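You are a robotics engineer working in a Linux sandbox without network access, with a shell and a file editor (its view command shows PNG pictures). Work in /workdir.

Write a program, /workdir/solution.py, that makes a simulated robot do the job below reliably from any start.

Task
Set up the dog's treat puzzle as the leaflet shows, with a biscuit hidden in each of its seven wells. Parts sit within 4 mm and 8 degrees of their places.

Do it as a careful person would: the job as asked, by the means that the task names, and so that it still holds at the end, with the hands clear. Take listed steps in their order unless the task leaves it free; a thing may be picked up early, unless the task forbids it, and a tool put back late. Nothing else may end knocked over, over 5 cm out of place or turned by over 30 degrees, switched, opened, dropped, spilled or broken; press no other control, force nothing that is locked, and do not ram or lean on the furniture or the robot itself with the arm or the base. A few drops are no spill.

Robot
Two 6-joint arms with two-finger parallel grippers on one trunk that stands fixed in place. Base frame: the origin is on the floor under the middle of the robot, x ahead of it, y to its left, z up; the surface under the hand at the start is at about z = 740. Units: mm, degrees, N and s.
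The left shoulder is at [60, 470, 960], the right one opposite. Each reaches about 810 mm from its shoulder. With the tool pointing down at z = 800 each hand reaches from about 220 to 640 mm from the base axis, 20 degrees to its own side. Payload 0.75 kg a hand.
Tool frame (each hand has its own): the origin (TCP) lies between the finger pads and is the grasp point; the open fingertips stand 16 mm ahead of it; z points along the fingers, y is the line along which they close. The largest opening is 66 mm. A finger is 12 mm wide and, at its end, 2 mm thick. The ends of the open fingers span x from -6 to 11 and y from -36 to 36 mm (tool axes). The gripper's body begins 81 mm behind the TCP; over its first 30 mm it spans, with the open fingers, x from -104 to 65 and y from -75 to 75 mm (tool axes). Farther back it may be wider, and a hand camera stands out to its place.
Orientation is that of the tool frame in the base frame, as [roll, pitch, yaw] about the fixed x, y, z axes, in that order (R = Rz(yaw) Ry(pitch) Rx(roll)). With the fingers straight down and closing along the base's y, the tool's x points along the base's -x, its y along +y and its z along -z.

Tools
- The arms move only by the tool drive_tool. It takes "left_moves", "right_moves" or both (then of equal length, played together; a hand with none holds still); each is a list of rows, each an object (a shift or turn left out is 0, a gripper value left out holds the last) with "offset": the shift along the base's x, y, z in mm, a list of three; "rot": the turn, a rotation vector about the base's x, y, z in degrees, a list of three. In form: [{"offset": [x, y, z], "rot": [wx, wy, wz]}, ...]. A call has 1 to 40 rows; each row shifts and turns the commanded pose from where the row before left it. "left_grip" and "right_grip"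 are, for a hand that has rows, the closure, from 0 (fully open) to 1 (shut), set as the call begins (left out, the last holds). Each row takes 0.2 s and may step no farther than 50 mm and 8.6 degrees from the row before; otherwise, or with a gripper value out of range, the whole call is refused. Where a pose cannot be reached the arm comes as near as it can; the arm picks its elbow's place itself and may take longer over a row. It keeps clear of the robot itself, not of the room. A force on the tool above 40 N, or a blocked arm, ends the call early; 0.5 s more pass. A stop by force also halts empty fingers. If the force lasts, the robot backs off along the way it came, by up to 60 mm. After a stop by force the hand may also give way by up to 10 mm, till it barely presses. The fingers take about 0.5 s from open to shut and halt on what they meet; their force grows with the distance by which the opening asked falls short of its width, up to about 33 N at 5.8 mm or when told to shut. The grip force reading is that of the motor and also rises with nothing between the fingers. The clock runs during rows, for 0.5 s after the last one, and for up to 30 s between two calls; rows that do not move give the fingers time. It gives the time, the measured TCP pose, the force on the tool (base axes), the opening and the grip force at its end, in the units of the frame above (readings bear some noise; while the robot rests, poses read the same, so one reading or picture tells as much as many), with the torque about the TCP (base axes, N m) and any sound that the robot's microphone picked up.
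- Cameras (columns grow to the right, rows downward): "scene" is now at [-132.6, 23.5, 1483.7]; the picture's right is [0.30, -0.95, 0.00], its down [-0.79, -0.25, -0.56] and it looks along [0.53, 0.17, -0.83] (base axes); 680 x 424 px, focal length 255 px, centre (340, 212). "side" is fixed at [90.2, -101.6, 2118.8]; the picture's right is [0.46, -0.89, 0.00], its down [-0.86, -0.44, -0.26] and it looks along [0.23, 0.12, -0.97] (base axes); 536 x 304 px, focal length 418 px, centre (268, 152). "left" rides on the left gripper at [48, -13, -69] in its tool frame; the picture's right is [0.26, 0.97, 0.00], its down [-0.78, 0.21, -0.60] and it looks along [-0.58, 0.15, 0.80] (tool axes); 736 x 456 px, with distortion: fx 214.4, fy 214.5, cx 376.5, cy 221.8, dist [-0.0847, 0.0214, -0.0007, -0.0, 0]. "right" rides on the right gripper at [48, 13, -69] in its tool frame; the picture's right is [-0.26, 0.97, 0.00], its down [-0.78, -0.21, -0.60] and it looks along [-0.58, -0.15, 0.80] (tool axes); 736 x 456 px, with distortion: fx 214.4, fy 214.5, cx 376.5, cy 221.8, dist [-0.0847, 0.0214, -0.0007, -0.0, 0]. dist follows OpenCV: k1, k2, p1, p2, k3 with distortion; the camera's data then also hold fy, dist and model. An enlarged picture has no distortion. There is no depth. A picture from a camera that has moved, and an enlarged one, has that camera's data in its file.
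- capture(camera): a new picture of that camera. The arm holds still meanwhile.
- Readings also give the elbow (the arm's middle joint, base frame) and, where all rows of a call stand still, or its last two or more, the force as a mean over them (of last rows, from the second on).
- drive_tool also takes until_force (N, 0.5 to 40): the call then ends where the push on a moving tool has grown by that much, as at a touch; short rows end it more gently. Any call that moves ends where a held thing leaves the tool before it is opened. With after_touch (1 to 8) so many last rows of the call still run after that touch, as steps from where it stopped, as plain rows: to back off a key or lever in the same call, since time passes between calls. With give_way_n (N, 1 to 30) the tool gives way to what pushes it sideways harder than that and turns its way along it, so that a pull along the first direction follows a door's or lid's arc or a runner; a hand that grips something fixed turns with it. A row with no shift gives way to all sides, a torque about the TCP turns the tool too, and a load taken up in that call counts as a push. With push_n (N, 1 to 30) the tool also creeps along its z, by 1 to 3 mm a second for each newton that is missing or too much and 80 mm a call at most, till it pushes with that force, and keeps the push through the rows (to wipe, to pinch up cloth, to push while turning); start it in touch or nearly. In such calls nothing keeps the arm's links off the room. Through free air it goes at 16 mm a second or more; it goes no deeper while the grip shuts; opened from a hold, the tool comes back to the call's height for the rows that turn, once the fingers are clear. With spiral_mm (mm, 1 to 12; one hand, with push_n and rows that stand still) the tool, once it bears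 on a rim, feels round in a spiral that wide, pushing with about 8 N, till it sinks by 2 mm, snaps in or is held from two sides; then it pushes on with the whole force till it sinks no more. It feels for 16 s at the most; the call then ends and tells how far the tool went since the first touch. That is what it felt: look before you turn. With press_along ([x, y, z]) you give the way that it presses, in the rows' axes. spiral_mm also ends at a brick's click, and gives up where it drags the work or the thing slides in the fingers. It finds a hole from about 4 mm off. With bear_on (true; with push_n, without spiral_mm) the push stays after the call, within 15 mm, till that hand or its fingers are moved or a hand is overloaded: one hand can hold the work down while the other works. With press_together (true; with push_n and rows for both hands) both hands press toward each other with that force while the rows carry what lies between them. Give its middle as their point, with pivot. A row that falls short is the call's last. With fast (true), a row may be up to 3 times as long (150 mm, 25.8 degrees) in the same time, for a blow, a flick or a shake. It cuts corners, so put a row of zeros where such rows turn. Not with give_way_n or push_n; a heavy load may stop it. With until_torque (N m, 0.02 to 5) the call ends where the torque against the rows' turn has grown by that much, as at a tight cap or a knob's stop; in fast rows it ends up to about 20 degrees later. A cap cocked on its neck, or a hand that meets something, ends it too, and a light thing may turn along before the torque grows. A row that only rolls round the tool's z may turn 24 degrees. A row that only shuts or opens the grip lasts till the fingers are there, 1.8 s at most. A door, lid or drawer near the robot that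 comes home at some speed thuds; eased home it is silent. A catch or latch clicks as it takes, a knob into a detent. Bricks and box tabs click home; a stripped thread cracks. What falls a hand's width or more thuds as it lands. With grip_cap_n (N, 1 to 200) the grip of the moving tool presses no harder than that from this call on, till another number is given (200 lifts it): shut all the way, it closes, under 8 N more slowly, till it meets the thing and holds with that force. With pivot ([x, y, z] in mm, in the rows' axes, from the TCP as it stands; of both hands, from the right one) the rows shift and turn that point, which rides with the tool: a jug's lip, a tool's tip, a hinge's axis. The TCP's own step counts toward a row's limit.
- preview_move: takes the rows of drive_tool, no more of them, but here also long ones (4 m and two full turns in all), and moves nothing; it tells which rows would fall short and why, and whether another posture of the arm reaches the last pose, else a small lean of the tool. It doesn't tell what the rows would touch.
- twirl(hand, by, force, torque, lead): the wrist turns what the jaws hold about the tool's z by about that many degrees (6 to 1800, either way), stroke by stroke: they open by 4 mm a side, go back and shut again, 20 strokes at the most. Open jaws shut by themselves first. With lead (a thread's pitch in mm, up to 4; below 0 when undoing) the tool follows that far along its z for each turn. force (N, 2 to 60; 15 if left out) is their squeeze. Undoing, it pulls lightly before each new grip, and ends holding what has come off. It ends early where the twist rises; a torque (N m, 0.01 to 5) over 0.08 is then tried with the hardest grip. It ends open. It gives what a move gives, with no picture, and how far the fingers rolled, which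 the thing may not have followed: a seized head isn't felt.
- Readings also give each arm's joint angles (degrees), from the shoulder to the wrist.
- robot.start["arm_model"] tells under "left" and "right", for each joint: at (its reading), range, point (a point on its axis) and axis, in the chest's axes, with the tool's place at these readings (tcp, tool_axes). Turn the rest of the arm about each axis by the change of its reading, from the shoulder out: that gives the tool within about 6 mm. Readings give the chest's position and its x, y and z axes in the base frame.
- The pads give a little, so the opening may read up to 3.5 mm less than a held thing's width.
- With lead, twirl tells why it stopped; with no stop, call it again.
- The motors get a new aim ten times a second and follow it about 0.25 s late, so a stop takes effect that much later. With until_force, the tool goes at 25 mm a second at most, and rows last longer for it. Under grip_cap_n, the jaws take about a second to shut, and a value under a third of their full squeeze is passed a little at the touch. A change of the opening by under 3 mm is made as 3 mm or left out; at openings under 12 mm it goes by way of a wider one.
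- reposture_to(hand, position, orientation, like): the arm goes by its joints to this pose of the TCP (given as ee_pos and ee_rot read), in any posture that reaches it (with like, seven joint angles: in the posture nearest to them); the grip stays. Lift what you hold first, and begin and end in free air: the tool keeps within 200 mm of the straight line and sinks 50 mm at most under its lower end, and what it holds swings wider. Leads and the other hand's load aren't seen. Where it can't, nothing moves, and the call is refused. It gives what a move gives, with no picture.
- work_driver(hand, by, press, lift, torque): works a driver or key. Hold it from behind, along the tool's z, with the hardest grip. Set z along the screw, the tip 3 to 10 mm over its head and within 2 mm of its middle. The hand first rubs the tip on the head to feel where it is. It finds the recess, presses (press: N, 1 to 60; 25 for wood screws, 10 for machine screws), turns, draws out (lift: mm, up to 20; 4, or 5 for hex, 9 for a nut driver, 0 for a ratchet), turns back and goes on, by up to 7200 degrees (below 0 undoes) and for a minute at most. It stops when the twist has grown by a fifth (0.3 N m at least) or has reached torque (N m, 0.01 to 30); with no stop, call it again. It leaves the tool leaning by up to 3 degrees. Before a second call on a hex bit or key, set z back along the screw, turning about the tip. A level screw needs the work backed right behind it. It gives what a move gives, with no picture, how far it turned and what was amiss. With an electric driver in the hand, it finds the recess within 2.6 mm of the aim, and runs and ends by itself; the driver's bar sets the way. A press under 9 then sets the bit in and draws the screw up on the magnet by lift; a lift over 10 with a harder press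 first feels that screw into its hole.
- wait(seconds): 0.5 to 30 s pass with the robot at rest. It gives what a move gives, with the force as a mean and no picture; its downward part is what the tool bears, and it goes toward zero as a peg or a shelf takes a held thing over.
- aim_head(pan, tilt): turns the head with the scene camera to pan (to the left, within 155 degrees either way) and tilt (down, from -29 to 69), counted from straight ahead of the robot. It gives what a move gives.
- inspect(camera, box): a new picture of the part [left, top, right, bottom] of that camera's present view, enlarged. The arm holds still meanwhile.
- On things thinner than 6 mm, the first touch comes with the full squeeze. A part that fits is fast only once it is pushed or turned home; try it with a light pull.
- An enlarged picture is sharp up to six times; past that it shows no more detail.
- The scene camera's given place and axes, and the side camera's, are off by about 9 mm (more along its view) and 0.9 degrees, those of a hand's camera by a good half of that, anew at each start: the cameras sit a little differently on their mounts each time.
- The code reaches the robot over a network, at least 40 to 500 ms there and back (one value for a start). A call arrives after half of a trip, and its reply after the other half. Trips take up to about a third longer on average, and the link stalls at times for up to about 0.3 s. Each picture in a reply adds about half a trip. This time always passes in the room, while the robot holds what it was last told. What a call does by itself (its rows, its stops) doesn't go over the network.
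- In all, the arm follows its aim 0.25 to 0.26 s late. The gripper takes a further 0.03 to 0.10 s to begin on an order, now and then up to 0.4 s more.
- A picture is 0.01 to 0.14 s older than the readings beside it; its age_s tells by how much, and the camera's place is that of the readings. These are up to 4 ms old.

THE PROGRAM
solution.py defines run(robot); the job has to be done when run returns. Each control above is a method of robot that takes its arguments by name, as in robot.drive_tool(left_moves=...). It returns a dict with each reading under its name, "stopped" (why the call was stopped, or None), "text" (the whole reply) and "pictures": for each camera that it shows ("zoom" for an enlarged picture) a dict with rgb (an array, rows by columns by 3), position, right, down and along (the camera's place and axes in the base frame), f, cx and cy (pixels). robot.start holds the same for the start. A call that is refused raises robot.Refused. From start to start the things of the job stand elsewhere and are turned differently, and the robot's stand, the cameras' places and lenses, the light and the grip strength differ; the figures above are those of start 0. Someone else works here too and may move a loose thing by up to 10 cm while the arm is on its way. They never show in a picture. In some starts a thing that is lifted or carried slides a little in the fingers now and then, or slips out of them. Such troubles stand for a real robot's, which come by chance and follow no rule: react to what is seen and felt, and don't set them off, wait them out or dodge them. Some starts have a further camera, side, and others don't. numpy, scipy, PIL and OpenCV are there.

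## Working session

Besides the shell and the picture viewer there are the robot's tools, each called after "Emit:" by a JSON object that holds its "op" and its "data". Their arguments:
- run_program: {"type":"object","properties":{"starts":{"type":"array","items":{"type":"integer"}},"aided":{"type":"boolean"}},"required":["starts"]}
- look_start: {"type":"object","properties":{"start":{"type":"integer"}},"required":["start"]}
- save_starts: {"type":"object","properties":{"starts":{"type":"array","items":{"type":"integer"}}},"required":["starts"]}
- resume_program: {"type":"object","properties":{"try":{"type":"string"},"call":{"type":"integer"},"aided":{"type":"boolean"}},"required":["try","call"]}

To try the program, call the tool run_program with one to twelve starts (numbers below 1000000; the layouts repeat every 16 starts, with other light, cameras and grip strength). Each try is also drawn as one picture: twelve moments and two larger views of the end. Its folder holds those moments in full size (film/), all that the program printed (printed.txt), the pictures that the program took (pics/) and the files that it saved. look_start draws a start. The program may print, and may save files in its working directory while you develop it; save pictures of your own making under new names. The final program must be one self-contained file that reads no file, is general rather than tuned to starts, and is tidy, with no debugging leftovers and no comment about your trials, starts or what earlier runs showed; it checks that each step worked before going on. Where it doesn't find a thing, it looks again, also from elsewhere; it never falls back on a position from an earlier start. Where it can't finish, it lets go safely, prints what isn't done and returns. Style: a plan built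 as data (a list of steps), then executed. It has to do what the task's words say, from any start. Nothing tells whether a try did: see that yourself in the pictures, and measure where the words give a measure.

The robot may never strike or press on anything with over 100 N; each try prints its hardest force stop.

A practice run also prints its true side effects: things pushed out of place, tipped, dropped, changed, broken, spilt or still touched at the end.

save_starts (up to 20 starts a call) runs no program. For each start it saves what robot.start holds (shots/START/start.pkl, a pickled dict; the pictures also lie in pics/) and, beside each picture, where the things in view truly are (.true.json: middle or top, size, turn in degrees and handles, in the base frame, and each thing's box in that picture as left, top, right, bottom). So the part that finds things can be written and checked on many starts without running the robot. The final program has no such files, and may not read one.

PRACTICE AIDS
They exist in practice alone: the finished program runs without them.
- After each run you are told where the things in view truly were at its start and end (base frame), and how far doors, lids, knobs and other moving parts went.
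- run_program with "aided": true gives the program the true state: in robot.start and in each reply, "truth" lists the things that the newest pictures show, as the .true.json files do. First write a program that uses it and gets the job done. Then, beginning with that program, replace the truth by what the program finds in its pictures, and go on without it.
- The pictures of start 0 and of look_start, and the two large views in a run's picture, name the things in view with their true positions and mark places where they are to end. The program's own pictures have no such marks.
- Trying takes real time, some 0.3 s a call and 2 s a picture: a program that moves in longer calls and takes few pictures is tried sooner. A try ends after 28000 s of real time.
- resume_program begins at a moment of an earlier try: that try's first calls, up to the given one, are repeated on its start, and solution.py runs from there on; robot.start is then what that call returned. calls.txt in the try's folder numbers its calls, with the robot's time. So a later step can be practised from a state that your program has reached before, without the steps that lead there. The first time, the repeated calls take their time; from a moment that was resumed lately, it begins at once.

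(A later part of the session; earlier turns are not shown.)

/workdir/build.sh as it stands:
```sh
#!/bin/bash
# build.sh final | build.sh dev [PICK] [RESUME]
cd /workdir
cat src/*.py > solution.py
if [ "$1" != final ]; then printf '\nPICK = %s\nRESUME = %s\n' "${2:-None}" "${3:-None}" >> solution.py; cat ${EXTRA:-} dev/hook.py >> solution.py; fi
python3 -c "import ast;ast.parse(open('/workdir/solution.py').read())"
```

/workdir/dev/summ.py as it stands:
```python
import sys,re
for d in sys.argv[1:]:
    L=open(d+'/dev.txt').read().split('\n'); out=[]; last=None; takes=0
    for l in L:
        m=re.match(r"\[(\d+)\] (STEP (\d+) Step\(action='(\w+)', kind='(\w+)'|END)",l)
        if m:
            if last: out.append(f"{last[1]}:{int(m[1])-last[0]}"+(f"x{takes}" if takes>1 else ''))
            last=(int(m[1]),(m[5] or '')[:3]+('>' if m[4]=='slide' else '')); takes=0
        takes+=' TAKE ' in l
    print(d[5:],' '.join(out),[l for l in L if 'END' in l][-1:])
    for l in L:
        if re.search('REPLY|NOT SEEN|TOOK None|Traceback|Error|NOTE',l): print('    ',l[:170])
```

```bash
cd /workdir && cat src/70*.py; cat dev/hook.py; ls dev runs
```

```text
# ---------------------------------------------------------------- the job


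@dataclass
class Step:
    action: str     # the name of the Job's method that does it
    kind: str
    place: tuple    # on the board

    @property
    def seat(self):
        return pose((*self.place, Board.WELL_FLOOR if self.kind == "biscuit" else Board.DECK))


def leaflet_plan():
    steps = [Step("put", "biscuit", well) for well in sorted(Board.TRACK_WELLS + Board.RING_WELLS)]
    for colour, x in (("blue", -81.0), ("red", -27.5), ("yellow", 25.8)):
        steps += [Step("put", colour, Board.ENTRY), Step("slide", colour, (x, Board.TRACK_Y))]
    steps.append(Step("put", "bone", Board.ENTRY))
    return steps + [Step("put", colour, well) for colour, well in zip(("green", "orange", "orange", "green"), Board.RING_WELLS)]


# For each shape: the height of its seat's rim, its play in the seat, and the mm that a degree of yaw takes of it.
SOCKETS = {BISCUIT: (Board.DECK, 1.6, 0.05), CUP: (Board.RING, 1.6, 0.05), COVER: (Board.WALL, 0.9, 0.5), BONE: (Board.WALL, 0.9, 0.5)}


class GivingUp(Exception):
    """The job cannot be finished."""


def aligned(shape, T, like):
    """Of the poses in which the shape looks the same, the one turned most like another."""
    turn = wrap(yaw_of(inv(T) @ like))
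    return spun(T, turn - wrap(turn, shape.period) if shape.period else turn)


class Job:
    PARKS = {side: pose((260, 520 * sign, 1020), tool_axes(0, 0)) for side, sign in (("left", 1), ("right", -1))}

    def __init__(self, robot):
        self.robot, self.rig = robot, Rig(robot.start)
        self.scene = Scene(self.rig)
        self.arms = {side: Arm(robot, self.rig, side) for side in SHOULDERS}
        self.out = None     # the arm that is not parked

    # -- looking

    def look(self, arm):
        view = self.scene.view(arm.side, self.robot.capture(camera=arm.side)["pictures"][arm.side], arm.gap)
        view.given = arm.read @ self.rig.mounts[arm.side]
        return view

    def wide_view(self):
        return self.scene.view("scene", self.robot.capture(camera="scene")["pictures"]["scene"])

    def zoom(self, wide, low, high):
        """An enlarged view of that part of the table, within the head's wide view."""
        corners = wide.pixels(inv(self.rig.camera(wide)), slab(low[0], high[0], low[1], high[1], TABLE + 20))
        half = np.minimum((np.ptp(corners, axis=0) / wide.size).max(), 1) * wide.size / 2
        middle = np.clip((corners.min(0) + corners.max(0)) / 2, half, wide.size - half)
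        reply = self.robot.inspect(camera="scene", box=np.r_[middle - half, middle + half].astype(int).tolist())
        return self.scene.view("scene", reply["pictures"]["zoom"])

    def find_board(self):
        for pan, tilt in ((0, 50), (25, 55), (-25, 55), (0, 38)):
            self.robot.aim_head(pan=pan, tilt=tilt)
            wide = self.wide_view()
            for place in self.scene.spot_board(wide):
                view = self.zoom(wide, place[:2] - 190, place[:2] + 190)
                self.rig.suppose_board(*place)
                if self.scene.sight_board(view) is not None:
                    return
        raise GivingUp("the board was not found")

    def survey(self, columns=3, rows=1):
        """Finds the loose parts anew from the head, tile by tile."""
        self.park()
        self.robot.aim_head(pan=0, tilt=50)
        wide = self.wide_view()
        self.scene.sight_table(wide)
        xs, ys = np.linspace(self.scene.front, self.scene.front + 520, rows + 1), np.linspace(-690, 690, columns + 1)
        found = []
        for low, high in zip(itertools.product(xs[:-1], ys[:-1]), itertools.product(xs[1:], ys[1:])):
            found += self.scene.find(self.zoom(wide, low, high), np.subtract(low, 30), np.add(high, 30))
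        self.scene.loose = []
        self.scene.add(found)

    def calibrate(self, arm):
        """Learns the errors of an arm's readings from views of the board."""
        to_board = self.rig.board[:2, 3] - SHOULDERS[arm.side][:2]
        radial = np.arctan2(to_board[1], to_board[0]) / DEG
        for turn, tilt, reach in ((0, 0, 550), (50, 0, 565), (-50, 0, 565), (0, 28, 640)):
            place = SHOULDERS[arm.side][:2] + unit(to_board) * min(reach, norm(to_board) - 30)
            self.travel(arm, pose((*place, TABLE + 125), tool_axes(radial + turn, tilt)), FULL_GAP)
            view = self.look(arm)
            self.scene.sight_fingers(view, arm.gap)
            self.scene.sight_board(view)

    def prepare(self):
        for side, arm in self.arms.items():
            self.scene.sight_fingers(self.scene.view(side, self.robot.start["pictures"][side]), arm.gap)
            arm.reposture(self.PARKS[side])
        self.find_board()
        self.survey()
        for side in ("right", "left"):
            self.calibrate(self.arms[side])

    # -- moving

    def park(self):
        if self.out is not None:
            self.travel(self.out, self.PARKS[self.out.side])
        self.out = None

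    def travel(self, arm, goal, gap=None, load=None):
        if self.out is not arm:
            self.park()
        self.out = arm
        points = hand_points(round(max(arm.gap, gap or 0)))
        if load is not None:
            points = np.vstack([points, apply(inv(arm.tool) @ load.pose, distinct(np.vstack(load.shape.solids), 6, 99))])
        way = Planner(self.scene, load).way(arm.side, arm.tool, goal, points)
        arm.follow(*way, step=40 if load is None else 28, gap=gap)

    # -- taking a part

    def refind(self, arm, part):
        """Looks for the part where it was and then farther round; its neighbours are noted anew too."""
        view, centre = self.look(arm), part.centre[:2]
        for reach in (60, 150):
            found = self.scene.find(view, centre - reach, centre + reach)
            if self.scene.update(found, part):
                return True
        self.scene.loose.remove(part)
        return False

    def take(self, part, leg, target):
        """Grips the part. Gives the leg that it is held for, or None if it has to be planned anew."""
        arm = self.arms[leg.side]
        self.travel(arm, raised(part.pose @ leg.grip.tool(leg.azimuth), max(55 - leg.grip.height, 40)), leg.grip.wide)
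        if not self.refind(arm, part):
            return None
        leg = Planner(self.scene, part).route(part, target)
        if leg.side != arm.side or not np.isfinite(leg.cost):
            return None
        grip, hold = leg.grip, leg.grip.tool(leg.azimuth)
        self.travel(arm, part.pose @ raised(hold, part.shape.height - grip.height + 9), grip.wide)
        others = [other for other in self.scene.parts if other is not part]
        seen = self.scene.track(self.look(arm), part.kind, part.pose, spread((1, 1, 3 if part.shape.period else 0.01), (4, 4, 1.5)), others)
        if seen.score < 0.4:
            return None
        part.pose = seen.pose
        arm.settle(part.pose @ raised(hold, part.shape.height - grip.height + 6), 2.5)
        arm.move(part.pose @ hold)
        arm.settle(part.pose @ hold, 1.3, tries=2)
        arm.set_gap(0, grip_cap_n=grip.force)
        if not -5.5 < arm.gap - grip.width < 4:
            arm.set_gap(grip.wide)
            return None
        part.pose = arm.tool @ inv(hold)
        return leg

    # -- leaving it

    def sight_load(self, arm, part, held, doubt):
        """The part's pose in the hand and the board's pose, from one picture."""
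        view = self.look(arm)
        part.pose = arm.tool @ held
        board = self.scene.sight_board(view)
        cov = spread(np.multiply(doubt, (2, 2, 2 if part.shape.period else 0.005)), doubt, pose(inv(held)[:3, 3]))
        seen = self.scene.track(view, part.kind, arm.tool @ held, cov)
        if seen.score > 0.35:
            held, part.pose = inv(arm.tool) @ seen.pose, seen.pose
        return held, self.rig.board if board is None else board

    def let_go(self, arm, part, held, grip):
        part.pose = arm.tool @ held
        arm.set_gap(grip.loose)
        arm.follow(line(arm.tool, raised(arm.tool, part.shape.height - grip.height + 25)), step=12)

    def set_down(self, arm, part, leg):
        held = inv(arm.tool) @ part.pose
        self.travel(arm, raised(leg.target, 15) @ inv(held), load=part)
        held, _ = self.sight_load(arm, part, held, 2.0)
        arm.move(raised(leg.target, 4) @ inv(held))
        arm.move(leg.target @ inv(held), free=False)
        self.let_go(arm, part, held, leg.grip)

    def fit(self, arm, part, leg):
        """Lowers the part into its seat, again if it lands on the rim, and leaves it there."""
        held, seat, board = inv(arm.tool) @ part.pose, inv(self.rig.board) @ leg.target, self.rig.board
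        rim, play, yaw_weight = SOCKETS[part.shape]

        def at(height):
            return raised(board @ seat, height - seat[2, 3]) @ inv(held)

        self.travel(arm, at(Board.LIP + 10), load=part)
        for attempt in range(12):
            held, board = self.sight_load(arm, part, held, 1.0 if attempt else 2.5)
            now = inv(board) @ part.pose
            lowest = apply(at(0), hand_points(round(arm.gap)))[:, 2].min() - TABLE
            depth = max(seat[2, 3], Board.DECK + 1 - lowest)
            if now[2, 3] < min(depth + 2.5, rim - 1.5):
                break
            miss = norm(difference(now, seat) * [0.6 if part.shape.period else 1, 1, 0, 0, 0, yaw_weight])
            if miss > play or now[2, 3] > rim + 6:
                if now[2, 3] < rim + 1:
                    arm.move(raised(arm.tool, rim + 3 - now[2, 3]), at=held, yaw_weight=yaw_weight)
                arm.settle(at(rim + 3), 0.6 * play, at=held, yaw_weight=yaw_weight)
                if part.shape.period:
                    continue
            arm.move(at(depth - 0.5), step=4, at=held, yaw_weight=yaw_weight, free=False)
        self.let_go(arm, part, held, leg.grip)

    def check(self, arm, part, seat):
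        """Looks at a part that was left on the board; gives how far it is from its seat, or None if it is not seen."""
        view = self.look(arm)
        part.pose = self.rig.board @ seat
        self.rig.loosen_board(0.5, 0.15)
        board = self.scene.sight_board(view)
        board = self.rig.board if board is None else board
        seen = self.scene.track(view, part.kind, board @ seat, spread((4, 4, 2 if part.shape.period else 0.01), 2.5), self.scene.fitted)
        part.pose = seen.pose
        return inv(board) @ seen.pose if seen.score > 0.35 else None

    # -- the steps

    def put(self, step):
        for _ in range(8):
            parts = [part for part in self.scene.loose if part.kind == step.kind]
            if not parts:
                self.survey(5, 2)
                continue
            target = self.rig.board @ raised(step.seat, 11 if step.kind == "biscuit" else 0)
            leg, part = min(((Planner(self.scene, part).route(part, target), part) for part in parts), key=lambda pair: pair[0].cost)
            if not np.isfinite(leg.cost):
                raise GivingUp(f"the {step.kind} part is out of reach")
            leg = self.take(part, leg, target)
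            if leg is None:
                continue
            arm = self.arms[leg.side]
            if not leg.final:
                self.set_down(arm, part, leg)
                continue
            leg.target[2, 3] = TABLE + step.seat[2, 3]
            self.fit(arm, part, leg)
            found = self.check(arm, part, step.seat)
            if found is not None and norm(found[:2, 3] - step.place) < 4 and found[2, 3] < step.seat[2, 3] + 4:
                self.scene.loose.remove(part)
                self.scene.placed.append((step.kind, pose((*found[:2, 3], step.seat[2, 3]), rot_z(yaw_of(found)))))
                return
            raise GivingUp("not seated")
        raise GivingUp(f"the {step.kind} part could not be put in its place")

    def slide(self, step):
        """Pushes the cover's knob along the track with the inside of one finger."""
        gap, hold_height = 30, 15
        for _ in range(5):
            kind, now = self.scene.placed[-1]
            way = step.place[0] - now[0, 3]
            if abs(way) < 1.4:
                return
            part = Part(kind, self.rig.board @ now)
            self.scene.placed.pop()
            self.scene.loose.append(part)
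            planner, options = Planner(self.scene, part), []
            stops = now[0, 3] + way * np.linspace(0, 1, 9)
            for side, tilt, azimuth in itertools.product(SHOULDERS, TILTS, range(50, 131, 10)):
                hold = Grip(tilt, hold_height, 20, 0).tool(azimuth)
                costs = planner.costs(side, self.rig.board @ pose(np.c_[stops, np.tile(now[1:3, 3], (9, 1))]) @ hold, gap)
                costs = np.maximum.accumulate(costs) + (tilt / 25) ** 2 + ((azimuth - 90) / 35) ** 2
                costs += np.r_[np.inf, np.linspace(9, 3, 7), 0] + 0.3 * (self.arms[side] is not self.out)
                options.append((costs.min(), side, hold, azimuth, stops[costs.argmin()]))
            cost, side, hold, azimuth, stop = min(options, key=lambda option: option[0])
            arm = self.arms[side]
            self.travel(arm, raised(part.pose @ hold, 24), gap)
            board = self.scene.sight_board(self.look(arm))
            board = self.rig.board if board is None else board
            start = pose((now[0, 3], Board.TRACK_Y, Board.DECK))
            play = np.sign(way) * (gap - 20) / 2
            end = pose((stop, Board.TRACK_Y, Board.DECK)) @ pose(play * rot_z(azimuth - 90)[:, 0]) @ hold
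            arm.settle(board @ raised(start, 17) @ hold, 1.5)
            arm.move(board @ start @ hold)
            if abs(stop - now[0, 3]) > 20:
                arm.follow(line(arm.tool, board @ pose((-np.sign(way) * 7, 0, 0)) @ end), step=10, free=False)
            arm.move(board @ end, step=4, free=False)
            arm.move(board @ pose((stop, Board.TRACK_Y, Board.DECK)) @ hold)
            arm.follow(line(arm.tool, raised(arm.tool, 35)), step=12)
            found = self.check(arm, part, pose((stop, Board.TRACK_Y, Board.DECK)))
            if found is None:
                raise GivingUp("lost in the track")
            self.scene.loose.remove(part)
            self.scene.placed.append((kind, pose((*found[:2, 3], Board.DECK), rot_z(yaw_of(found)))))
        raise GivingUp(f"the {step.kind} cover could not be slid to its place")


def run(robot):
    job, steps = Job(robot), leaflet_plan()
    try:
        job.prepare()
        while steps:
            getattr(job, steps[0].action)(steps[0])
            steps.pop(0)
    except (GivingUp, Interrupted) as trouble:
        print(f"Stopped: {trouble}. Not done:", ", ".join(f"{step.action} {step.kind}" for step in steps))
    job.park()


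# ================================================================ DEV HOOK
import pickle, time, copy, os, traceback
np.set_printoptions(precision=1, suppress=True, linewidth=200)
DEV = dict(calls=0, truth=None, events=[], ctl=[], t=0.0, file=None)
def _log(*a):
    if DEV['file'] is None: DEV['file'] = open('dev.txt', 'w')
    print(f"[{DEV['calls']}]", *a, file=DEV['file'], flush=True)
class _Robot:
    def __init__(self, robot):
        self._r, self.start, self.Refused = robot, robot.start, robot.Refused
    def __getattr__(self, name):
        f = getattr(self._r, name)
        def call(**kw):
            DEV['calls'] += 1
            r = f(**kw)
            if 'time_s' in r and name != 'capture': DEV.setdefault('raw', []).append((DEV['calls'], name, kw, {k: v for k, v in r.items() if k not in ('pictures', 'truth')}))
            if r.get('truth'): DEV['truth'] = r['truth']
            DEV['t'] = r.get('time_s', DEV['t']); DEV['reply'] = r
            if r.get('stopped') or 'reach' in r['text'] or 'sound' in r['text'].lower() or 'heard' in r['text'].lower(): _log('REPLY', name, r.get('stopped'), r['text'][:400].replace('\n', ' | '))
            return r
        return call
def _kind(t): return [k for k in ('biscuit', 'blue', 'red', 'yellow', 'bone', 'green', 'orange', 'board', '') if k in t['name']][0]
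def _true(scene, part):
    tr = DEV['truth'] or []
    b = [t for t in tr if _kind(t) == 'board']
    if b: DEV['B'] = pose(b[0]['centre'][:2] + [740], rot_z(b[0]['yaw']))
    c = [t for t in tr if _kind(t) == part.kind]
    if not c or 'B' not in DEV: return ''
    mine = apply(inv(scene.rig.board) @ part.pose, UP * part.shape.height / 2)
    t = min(c, key=lambda t: norm(apply(inv(DEV['B']), t['centre']) - mine))
    return f"true {apply(inv(DEV['B']), t['centre']) - UP * part.shape.height / 2} tilt {t['tilt']}" + (f" yaw {wrap(t['yaw'] - yaw_of(DEV['B']), 180):.0f}" if part.shape.period else '')
def _desc(scene, part):
    T = inv(scene.rig.board) @ part.pose
    return f"{part.kind} {part.score:.2f} at {T[:3, 3]} lean {lean_of(T):.1f} yaw {wrap(yaw_of(T), 180):.1f}"
def _wrap(cls, name):
    def deco(g):
        f = getattr(cls, name)
        setattr(cls, name, lambda self, *a, **k: g(f, self, *a, **k))
    return deco
@_wrap(Scene, 'view')
def _(f, self, *a, **k):
    v = f(self, *a, **k); v.call = DEV['calls']; return v
@_wrap(Scene, 'track')
def _(f, self, view, *a, **k):
    p = f(self, view, *a, **k); _log('  track', _desc(self, p), _true(self, p))
    DEV['events'].append((view.call, view.name, p.kind, inv(self.rig.camera(view)) @ p.pose, p.score)); return p
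@_wrap(Scene, 'find')
def _(f, self, view, *a, **k):
    F = f(self, view, *a, **k)
    for p in F:
        DEV['events'].append((view.call, view.name, p.kind, inv(self.rig.camera(view)) @ p.pose, p.score))
        if view.name != 'scene': _log('  found', _desc(self, p), _true(self, p))
    return F
@_wrap(Scene, 'sight_board')
def _(f, self, view, *a, **k):
    before = inv(self.rig.camera(view)) @ self.rig.board
    B = f(self, view, *a, **k)
    if B is None: _log('  board NOT SEEN')
    else:
        T = inv(self.rig.camera(view)) @ B; DEV['events'].append((view.call, view.name, 'board', T, 1))
        _log('  board off', motion_of(inv(before) @ T) / np.repeat([DEG, 1], 3), 'rest', motion_of(inv(self.rig.board) @ B) / np.repeat([DEG, 1], 3))
    return B
@_wrap(Arm, 'move')
def _(f, self, goal, *a, **k):
    d0 = difference(goal, self.tool); f(self, goal, *a, **k)
    _log('  move', self.side, d0, '->', difference(self.tool, goal), 'F', np.array(DEV['reply'][self.side + '_wrist_force']))
@_wrap(Arm, 'follow')
def _(f, self, *s, **k):
    f(self, *s, **k); _log('  follow', self.side, s[-1][-1][:3, 3], '->', difference(self.tool, s[-1][-1]), 'q', self.q.round())
@_wrap(Arm, 'drive')
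def _(f, self, s, *a, **k):
    before = (self.q, self.aim.copy(), self.way.copy(), self.trim.copy()); f(self, s, *a, **k)
    DEV['ctl'].append((DEV['calls'], self.side, *before, s[-1][-1], self.q, self.aim.copy(), self.way.copy(), k.get('free', True), len(s)))
@_wrap(Arm, 'set_gap')
def _(f, self, gap, **k):
    t = self.tool; f(self, gap, **k); _log('  gap', gap, '->', self.gap, 'force', DEV['reply'][self.side + '_gripper_force'], 'moved', difference(self.tool, t)[:3])
@_wrap(Arm, 'reposture')
def _(f, self, T):
    f(self, T); _log('reposture', self.aim - self.q, DEV['reply']['text'][:200].replace('\n', ' | '))
@_wrap(Job, 'take')
def _(f, self, part, leg, *a):
    _log('TAKE', _desc(self.scene, part), leg.side, 'tilt', leg.grip.tilt, f'cost {leg.cost:.1f}', 'final', leg.final); r = f(self, part, leg, *a)
    _log('TOOK', r and (r.side, r.grip.tilt, r.azimuth, round(r.cost, 1), r.final)); return r
@_wrap(Job, 'survey')
def _(f, self, *a):
    f(self, *a); _log('SURVEY', len(self.scene.loose), 'front', self.scene.front, [(p.kind[:3], round(float(p.score), 2)) for p in self.scene.loose])
def _state(job):
    return dict(rig=job.rig.__dict__, scene={k: v for k, v in job.scene.__dict__.items() if k not in ('rig', 'loose')}, loose=[(p.kind, p.pose, p.score) for p in job.scene.loose],
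                arms={s: {k: v for k, v in a.__dict__.items() if k not in ('robot', 'rig')} for s, a in job.arms.items()}, out=job.out and job.out.side, calls=DEV['calls'])
def _stepper(name):
    @_wrap(Job, name)
    def _(f, self, step):
        DEV['n'] = DEV.get('n', -1) + 1
        pickle.dump((DEV['n'], _state(self)), open(f"state{DEV['calls']}.pkl", 'wb'))
        _log('STEP', DEV['n'], step, f"t {DEV['t']:.0f} cpu {time.process_time():.0f} real {time.time() - DEV['t0']:.0f}"); return f(self, step)
_stepper('put'); _stepper('slide')
_run = run
def run(robot):
    DEV['t0'] = time.time()
    if RESUME:
        n, st = pickle.load(open(RESUME, 'rb')); DEV['n'], DEV['calls'] = n - 1, st['calls']
        def init(self, robot):
            self.robot, self.rig = robot, Rig.__new__(Rig); self.rig.__dict__.update(st['rig']); self.scene = Scene(self.rig); self.scene.__dict__.update(st['scene'])
            self.scene.loose = [Part(*p) for p in st['loose']]; self.arms = {s: Arm(robot, self.rig, s) if s + '_ee_pos' in robot.start else Arm.__new__(Arm) for s in SHOULDERS}
            for s, a in self.arms.items(): a.__dict__.update(st['arms'][s], robot=robot, rig=self.rig)
            self.out = st['out'] and self.arms[st['out']]
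        Job.__init__, Job.prepare = init, lambda self: None
        plan = leaflet_plan()[n:]; globals()['leaflet_plan'] = lambda: plan
    if PICK is not None:
        plan2 = [s for i, s in enumerate(leaflet_plan()) if i in PICK]; globals()['leaflet_plan'] = lambda: plan2
    try: _run(_Robot(robot))
    except Exception: _log(traceback.format_exc()); print(traceback.format_exc()[-600:])
    _log('END', f"t {DEV['t']:.0f} cpu {time.process_time():.0f} real {time.time() - DEV['t0']:.0f}")
    pickle.dump(DEV.get('raw'), open('raw.pkl', 'wb'))
    pickle.dump((DEV['events'], DEV['ctl']), open('events.pkl', 'wb'))
dev:
ba.py
ba1.py
ba2.py
ctl.py
ctl2.py
exp0.py
exp2.py
exp3.py
exp4.py
fing.py
fm_left.png
fm_right.png
hook.py
kin.pkl
kin.py
kinerr.py
kinerr2.py
kinerr3.py
lag.py
layout.py
lib.py
mounts.pkl
old_arm.py
partfit.py
parts.pkl
plantest.py
raw.py
replay.py
rigs.pkl
shapefit.py
summ.py
surv.py
t1.py

runs:
002_start0
003_start0
003_start1
003_start16
003_start17
003_start2
003_start3
003_start4
003_start5
003_start6
003_start7
004_start3
005_start7
006_start10
006_start11
006_start13
006_start14
006_start15
006_start20
006_start21
006_start9
007_start8
008_start9
009_start14
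009_start4
009_start9
010_start14
011_start14
```

```bash
cd /workdir && ./build.sh final && ls runs/009_start14 | head -50 && ls runs/009_start14/film && python3 dev/summ.py runs/009_start14 && cat dev/lib.py
```

```text
calls.txt
dev.txt
events.pkl
film
film.png
pics
printed.txt
solution.py
state115.pkl
state133.pkl
state151.pkl
state169.pkl
state206.pkl
state218.pkl
state265.pkl
state27.pkl
state274.pkl
state325.pkl
state361.pkl
state425.pkl
state448.pkl
state463.pkl
state482.pkl
state63.pkl
state79.pkl
state98.pkl
00_0s.png
01_35s.png
02_75s.png
03_117s.png
04_177s.png
05_255s.png
06_396s.png
07_547s.png
08_714s.png
09_836s.png
10_978s.png
11_1090s.png
009_start14 bis:36 bis:16 bis:19 bis:17 bis:18 bis:18 bis:18 blu:37 blu>:12 red:47x2 red>:9 yel:51 yel>:36 bon:64x2 gre:23 ora:15 ora:19 gre:37x2 ['[519] END t 1090 cpu 120 real 1233']
     [495]   board NOT SEEN
import glob,pickle,json,sys,os,time
for _f in sorted(glob.glob('/workdir/src/*.py')): exec(compile(open(_f).read(),_f,'exec'))
np.set_printoptions(precision=2,suppress=True,linewidth=170)
def loadpic(path):
    c=json.load(open(path+'.json')); c['rgb']=cv2.imread(path+'.png')[...,::-1].copy(); return c
def overlay(tr,T,im=None,col=(0,0,255)):
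    im=tr.view.rgb[...,::-1].copy() if im is None else im
    for u in tr.edges(T)[1]: cv2.circle(im,tuple(np.round(u).astype(int)),1,col,-1)
    return im
def montage(ims,cols=2,size=(736,456),out='pics/m1.png'):
    ims=[cv2.resize(i,size,interpolation=cv2.INTER_AREA) for i in ims]; ims+=[ims[0]*0]*(-len(ims)%cols)
    cv2.imwrite('/workdir/'+out,np.vstack([np.hstack(ims[k:k+cols]) for k in range(0,len(ims),cols)]))
def truth(s):
    th={}
    for f in glob.glob(f'/workdir/shots/{s%16}/pics/*.true.json'):
        for t in json.load(open(f))['things']: th[(t['name'],tuple(t['centre']))]=t
    return list(th.values())
def true_board(s):
    t=[t for t in truth(s) if 'board' in t['name']][0]; return pose(t['centre'][:2]+[740],rot_z(t['yaw']))
def load_rig(s,st):
    rig=Rig(st); rig.x,rig.P,rig.mounts,rig.tints=pickle.load(open('/workdir/dev/rigs.pkl','rb'))[s]; return rig
def kind_of(t):
    return [k for k in('biscuit','blue','red','yellow','bone','green','orange','board') if k in t['name']][0]
def tpose(t,W=np.eye(4)): return W@pose(t['centre'][:2]+[t['foot_top_z'][0]],rot_z(t['yaw'] or 0))
def crop_fit(sc,v,p,size=300,m=1.9,gamma=.8,extra=()):
    T=inv(sc.rig.camera(v))@p.pose; c=v.pixels(T,UP*p.shape.height/2); w=m*p.shape.radius*v.lens['f']/T[2,3]; k=size/2/w
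    im=cv2.warpAffine(v.rgb[...,::-1].copy(),np.array([[k,0,size/2-k*c[0]],[0,k,size/2-k*c[1]]]),(size,size),flags=cv2.INTER_CUBIC); im=(255*(im/255.)**gamma).astype(np.uint8)
    for u in sc.tracker(v,p.kind,p.pose,[]).edges(T)[1]: cv2.circle(im,tuple(np.round((u-c)*k+size/2).astype(int)),1,(0,0,255),-1)
    cv2.putText(im,f'{p.kind} {p.score:.2f} t{lean_of(p.pose):.0f}',(4,16),0,.5,(255,0,0),2); return im
```

View /workdir/start0/pics/000_scene.png

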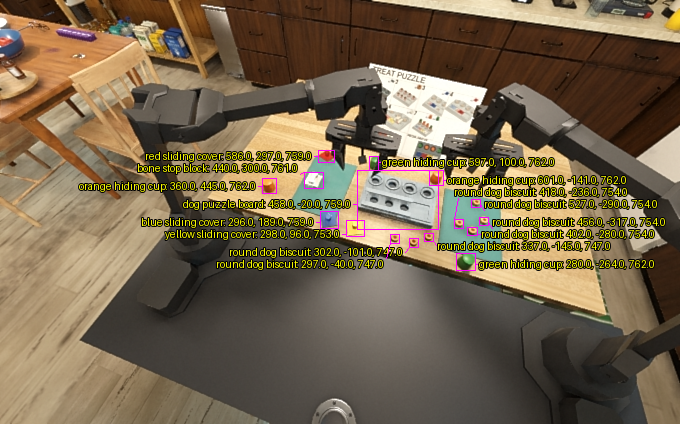

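View /workdir/runs/009_start14/film.png

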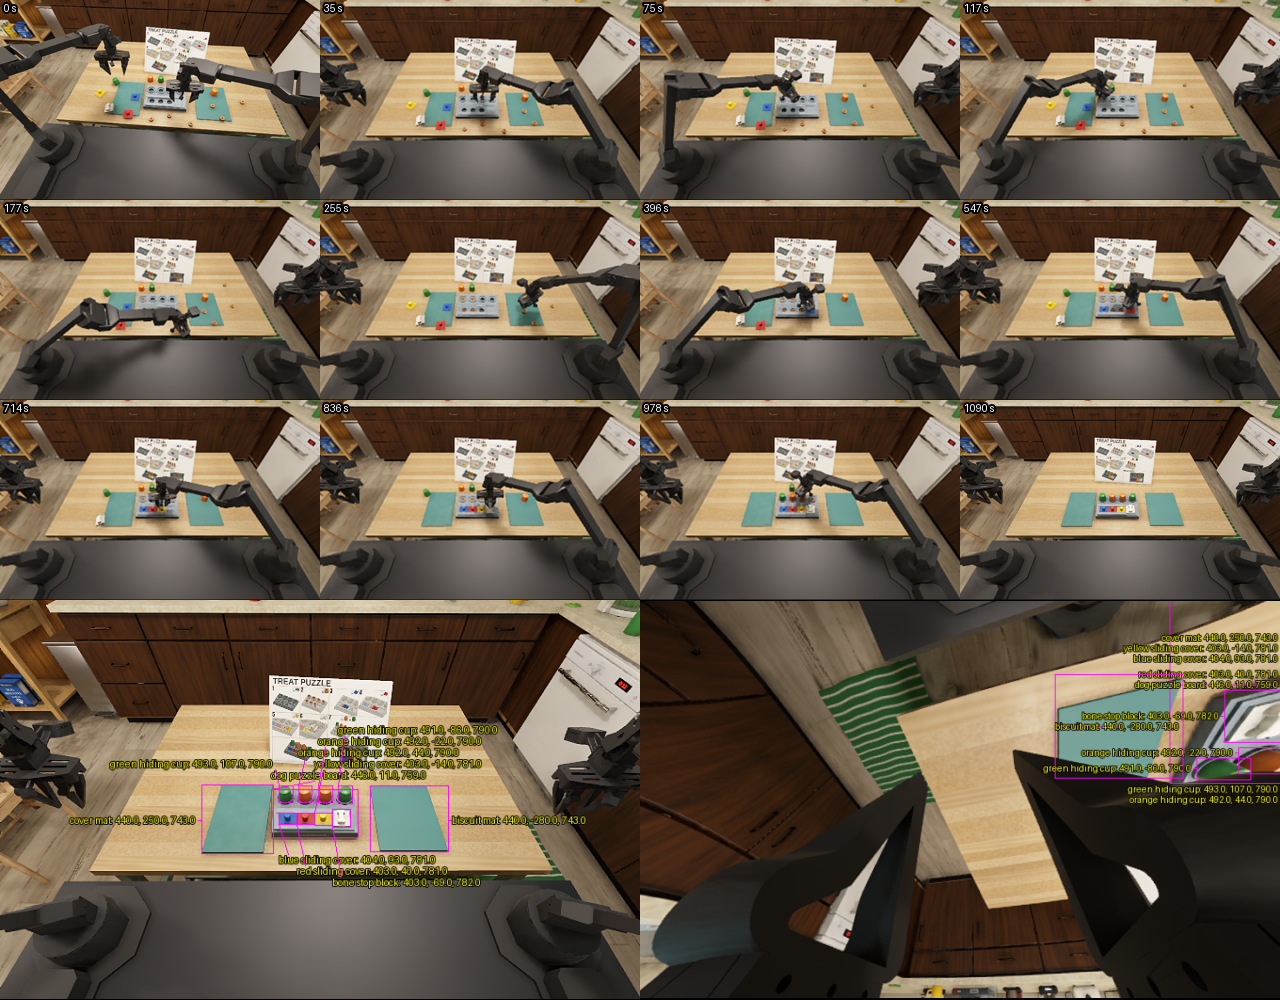

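```bash
cd /workdir && awk '/STEP 7 /,/STEP 9 /' runs/009_start14/dev.txt | cut -c1-210
```

```text
[169] STEP 7 Step(action='put', kind='blue', place=(80.3, -43.0)) t 362 cpu 52 real 418
[169] TAKE blue 0.99 at [-195.7   -9.5    7. ] lean 0.0 yaw -0.1 left tilt 20 cost 1.3 final True
[170]   follow right [ 260. -520. 1020.] -> [-1.1 -0.6  0.4 -0.2 -0.2  0. ] q [-16. -29. 125.   2.  86. -16.]
[171]   follow left [434.9 210.6 818.5] -> [ 1.7  2.5  1.7  0.8 -0.3  0.4] q [-30.  25. 107. -19.  34.  56.]
[172]   found blue 0.95 at [-194.4   -7.2    8.1] lean 0.1 yaw 0.5 true [-194.    -6.     6.5] tilt 0 yaw 0
[173]   follow left [437.1 209.2 800.7] -> [ 0.   4.2  0.2  0.8 -0.2  0.4] q [-31.  27. 108. -20.  31.  57.]
[174]   track blue 0.94 at [-194.4   -7.1    7.8] lean 0.2 yaw 0.5 true [-194.    -6.     6.5] tilt 0 yaw 0
[175]   move left [ 0.  -4.3 -3.6 -0.7  0.1 -0.5] -> [ 0.3  1.9 -0.5  0.1 -0.2  0.3] F [0.3 0.1 3. ]
[176]   move left [ -0.2  -1.8 -19.5  -0.1   0.2  -0.3] -> [ 1.3  2.8 -0.4  0.4 -0.4  0.4] F [ 1.1 -0.4  2.9]
[177]   move left [-1.3 -2.8  0.4 -0.4  0.4 -0.4] -> [-0.6  1.2 -1.6  0.7 -0.3  0.4] F [0.  1.8 3. ]
[178]   move left [ 0.6 -1.2  1.6 -0.7  0.3 -0.4] -> [ 0.4  2.4 -1.6  0.4 -0.4  0.4] F [-0.2  0.   2.2]
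[179]   gap 0 -> 20.5 force 17.6 moved [ 0.8  0.1 -0.2]
[179] TOOK ('left', 20, np.int64(200), np.float64(1.3), True)
[180]   follow left [402.9 -65.6 817.4] -> [-4.5  2.2 -7.9  0.6  1.1 -0.8] q [-57.  56.  50.  -4.  55.  17.]
[181]   board off [ 0.2  0.   0.1 -0.1 -1.   0.1] rest [ 0.2  0.   0.1 -0.1 -0.5  0.1]
[181]   track blue 0.90 at [ 80.4 -46.6  40.2] lean 1.8 yaw -1.3 true [ 79.  -47.   41.5] tilt 2 yaw -2
[182]   move left [ 2.7 -0.8 -3.3  1.8 -0.7  1.3] -> [-0.7  1.1 -2.5 -0.7 -0.3 -0.2] F [-4.4  7.7  1.6]
[183]   move left [ 0.7 -1.1  2.5  0.7  0.3  0.2] -> [ 1.6 -1.3  0.8 -1.1 -0.9 -0.3] F [-4.   7.7  0.7]
[184]   move left [-1.6  1.3 -0.8  1.1  0.9  0.3] -> [-0.2  1.4 -1.2 -0.5 -0.3 -0. ] F [ 5.4 -8.6  1.4]
[185]   move left [ 0.2 -1.4  1.2  0.5  0.3  0. ] -> [-0.9  1.2 -1.2 -0.3 -0.4 -0.1] F [ 0.6 -0.2  0.6]
[186]   board off [ 0.2 -0.   0.1  0.  -0.5  0.1] rest [ 0.2 -0.   0.   0.  -0.3  0.1]
[186]   track blue 0.91 at [ 79.1 -44.2  35.8] lean 0.3 yaw -0.1 true [ 78.  -45.   36.5] tilt 2 yaw -1
[187]   move left [ 1.  -1.2  1.  -0.   0.1  0.2] -> [-1.2  1.2 -1.   0.1  0.  -0.2] F [-0.9  0.9  0.9]
[188]   move left [ 1.2 -1.2  1.  -0.1 -0.   0.2] -> [-1.9  1.3 -1.2  0.2  0.1 -0.1] F [-4.9  7.8  0.3]
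[189]   move left [ 1.9 -1.3  1.2 -0.2 -0.1  0.1] -> [-0.   0.6  2.1  0.3 -0.2  0.2] F [-4.   8.   0.9]
[190]   move left [ 0.  -0.6 -2.1 -0.3  0.2 -0.2] -> [ 0.9 -0.1  1.2  0.2 -0.2  0.4] F [-7.4 10.7  1.5]
[191]   board off [ 0.1  0.   0.  -0.2 -0.4 -0.2] rest [ 0.1  0.   0.  -0.1 -0.3 -0.2]
[191]   track blue 0.91 at [ 80.6 -41.9  37.9] lean 0.4 yaw 0.1 true [ 80.  -43.   39.5] tilt 2 yaw 0
[192]   move left [-1.3  0.4 -1.3 -0.   0.2 -0. ] -> [-0.9  0.9 -1.   0.6  0.3 -0.5] F [-6.5 10.6  1.7]
[193]   move left [ 0.9 -0.9  1.  -0.6 -0.3  0.5] -> [ 0.1 -1.2  0.   0.6  0.3 -0.5] F [-7.2 12.7  0.5]
[194]   move left [-0.1  1.2 -0.  -0.6 -0.3  0.5] -> [-2.1  1.4 -4.   1.2  0.9 -0.1] F [ 2.8 -3.2  1. ]
[195]   move left [ 2.1 -1.4  4.  -1.2 -0.9  0.1] -> [-3.3  1.8 -3.5  1.6  0.9 -0.2] F [-5.6  8.  -1.3]
[196]   board off [ 0.1  0.  -0.  -0.1 -0.4 -0. ] rest [ 0.1  0.  -0.  -0.1 -0.3 -0. ]
[196]   track blue 0.80 at [ 78.1 -47.   33.6] lean 1.3 yaw -0.1 true [ 78.  -47.   34.5] tilt 1 yaw 0
[197]   move left [0.  0.  3.2 0.  0.  0. ] -> [-0.5  0.5  0.1  0.3  0.2 -0.1] F [-6.2  8.2 -1.5]
[198]   move left [ 4.2 -2.  -0.1 -1.6 -0.   0.1] -> [ 0.8 -1.3  5.8  1.1 -0.3  0.1] F [-7.9 12.3  0. ]
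[199]   move left [-0.8  1.3 -5.8 -1.1  0.3 -0.1] -> [ 0.4 -0.4  0.7  1.1 -0.3  0.1] F [ 2.2 -4.7  1.6]
[200]   move left [-0.4  0.4 -0.7 -1.1  0.3 -0.1] -> [ 0.2 -0.4  0.2  1.2 -0.2  0.2] F [ 1.5 -2.   1.1]
[201]   board off [ 0.1 -0.   0.   0.1 -0.2  0.1] rest [ 0.1 -0.   0.   0.1 -0.2  0.1]
[201]   track blue 0.81 at [ 80.9 -42.8  36.5] lean 0.4 yaw 0.7 true [ 80.  -44.   37.5] tilt 2 yaw 0
[202]   move left [ -0.5   0.3 -10.    0.3  -0.3  -0.7] -> [ 0.9  0.4  1.3  0.5  0.3 -1. ] F [-5.9 10.4  1.7]
[203]   board off [ 0.1  0.  -0.  -0.1 -0.1 -0. ] rest [ 0.1  0.   0.  -0.1 -0.1 -0. ]
[203]   track blue 0.80 at [ 79.7 -42.9  28.1] lean 0.7 yaw -1.4 true [ 79.  -43.   29.5] tilt 2 yaw -2
[204]   gap 27 -> 27.4 force 0.1 moved [-0.2 -0.3 -0.3]
[205]   follow left [401.6 -63.1 835.7] -> [-0.6 -2.5  7.2  0.  -0.1 -0.3] q [-58.  58.  39.  -1.  67.  15.]
[206]   board off [ 0.1  0.   0.  -0.  -0.1  0.1] rest [ 0.1  0.   0.  -0.   0.   0.1]
[206]   track blue 0.93 at [ 79.3 -43.1  30.4] lean 2.8 yaw -1.0 true [ 79.  -43.   27.5] tilt 0 yaw -2
[206] STEP 8 Step(action='slide', kind='blue', place=(-81.0, -43.0)) t 430 cpu 59 real 491
[207]   follow left [400.8 -64.8 822.5] -> [-1.4 -0.7  3.8 -0.3  1.  -0.2] q [-62.  56.  46.  13.  60. -34.]
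[208]   board off [ 0.2 -0.  -0.1  0.3 -0.  -0.2] rest [ 0.2 -0.  -0.   0.2  0.1 -0.2]
[209]   move left [  1.1   0.5 -11.2   0.3  -1.2   1.2] -> [-3.6  1.4 -4.8  0.6  1.3 -0.3] F [-4.3  9.3  2.6]
[210]   move left [ 3.6 -1.4  4.8 -0.6 -1.3  0.3] -> [-3.7 -2.3 -4.3  0.1  1.1 -0.2] F [-5.1 13.2  1. ]
[211]   move left [ 3.7  2.3  4.3 -0.1 -1.1  0.2] -> [-2.9  0.8 -1.3  1.2  1.   0.3] F [-5.5 12.   0.7]
[212]   move left [ 2.9 -0.8  1.3 -1.2 -1.  -0.3] -> [-2.1  1.6 -4.1  1.5  0.8  0.3] F [-4.9  8.7  1. ]
[213]   move left [  2.2  -1.6 -12.9  -1.5  -0.8  -0.3] -> [-0.5 -1.8  1.2  0.7  0.4  0.3] F [-3.4  6.1  1.7]
[214]   follow left [402.3  92.6 798.1] -> [-0.8 -2.7  6.5 -1.   0.5 -0.4] q [-52.  33.  96.  14.  31. -30.]
[215]   move left [ 0.8  9.7 -6.5  1.  -0.5  0.4] -> [ 0.9  1.5  0.6 -0.   0.2 -1.9] F [ 4.1 -6.2 -2.9]
[216]   move left [-3.4 -5.8 -0.6  0.  -0.2  1.9] -> [-0.2  0.2  1.4 -1.2  0.5 -0.4] F [ 2.1 -2.6 -2.8]
[217]   follow left [399.6  95.4 834.5] -> [-4.  -0.8  2.5 -0.4  0.4 -0.5] q [-52.  28.  97.  11.  34. -27.]
[218]   board off [ 0.1 -0.   0.1 -0.2  0.5  0.6] rest [ 0.1 -0.   0.  -0.2  0.3  0.6]
[218]   track blue 0.92 at [-81.4 -42.8  27.6] lean 0.1 yaw 0.5 true [-82.  -42.   27.5] tilt 0 yaw 0
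[218] STEP 9 Step(action='put', kind='red', place=(80.3, -43.0)) t 456 cpu 60 real 516
```

```bash
cd /workdir && cat dev/exp4.py && cat dev/raw.py && ls runs/011_start14 runs/010_start14 && head -60 runs/011_start14/dev.txt | cut -c1-170
```

```text
import pickle
def run(robot):
    job=Job(robot); log=[]; rng=np.random.default_rng(0)
    for s,a in job.arms.items(): a.reposture(job.PARKS[s])
    a=job.arms['left']; a.reposture(pose([420,-40,900],tool_axes(-55,20))); a.follow(line(a.tool,raised(a.tool,-50)))
    def call(tag,aim):
        d=difference(forward('left',aim),forward('left',a.aim)); r=robot.drive_tool(left_moves=[{"offset":d[:3].tolist(),"rot":d[3:].tolist()}]); a.aim=aim; a.note(r)
        log.append((tag,aim.copy(),a.q,np.delete(r['left_joint angles'],2),r['time_s'],a.read))
    home=a.aim.copy()
    for i in range(3): call(-1,a.aim)
    for j,amp in((2,1.6),(4,1.2),(1,2.6),(0,.6),(3,1.0)):
        for k in range(14):
            aim=a.aim.copy(); aim[j]=np.clip(home[j]+amp*rng.uniform(-1,1)-(1.3 if j==1 else 0),aim[j]-3,aim[j]+3)
            if k%2: aim[j]=a.aim[j]+np.sign(last)*amp*rng.uniform(.08,.3)
            last=aim[j]-a.aim[j]
            for i in range(4): call(j,aim)
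    pickle.dump(log,open('log.pkl','wb'))
from lib import *
d=sys.argv[1]; side=sys.argv[2]; raw=pickle.load(open(d+'/raw.pkl','rb')); ev,ctl=pickle.load(open(d+'/events.pkl','rb')); A={c[0]:c for c in ctl}
f=lambda v:' '.join(f'{x:5.2f}' if abs(x)<10 else f'{x:5.0f}' for x in v)
def jac(side,q): return difference(forward(side,q+.01*np.eye(6)),forward(side,q))/.01/DEG*[1e-3,1e-3,1e-3,DEG,DEG,DEG]
for n,name,kw,r in raw:
    if n not in A or A[n][1]!=side or not int(sys.argv[3])<=n<=int(sys.argv[4]): continue
    c=A[n]; q=c[7]; qr=np.delete(r[side+'_joint angles'],2)*([-1,1,1,-1,1,-1] if side=='left' else 1)
    tau=jac(side,q)@np.r_[r[side+'_wrist_force'],r[side+'_moment']]
    print(n,'dq',f(q-c[2]),'|lag',f(c[8]-q),'|tau',f(-tau),'|',f((q-qr)[[1,2,4]]))
print(r['text'][:900])
runs/010_start14:
calls.txt
dev.txt
events.pkl
film
film.png
pics
printed.txt
raw.pkl
solution.py
state27.pkl
state51.pkl
state67.pkl

runs/011_start14:
calls.txt
film
film.png
log.pkl
pics
printed.txt
solution.pyhead: cannot open 'runs/011_start14/dev.txt' for reading: No such file or directory
```

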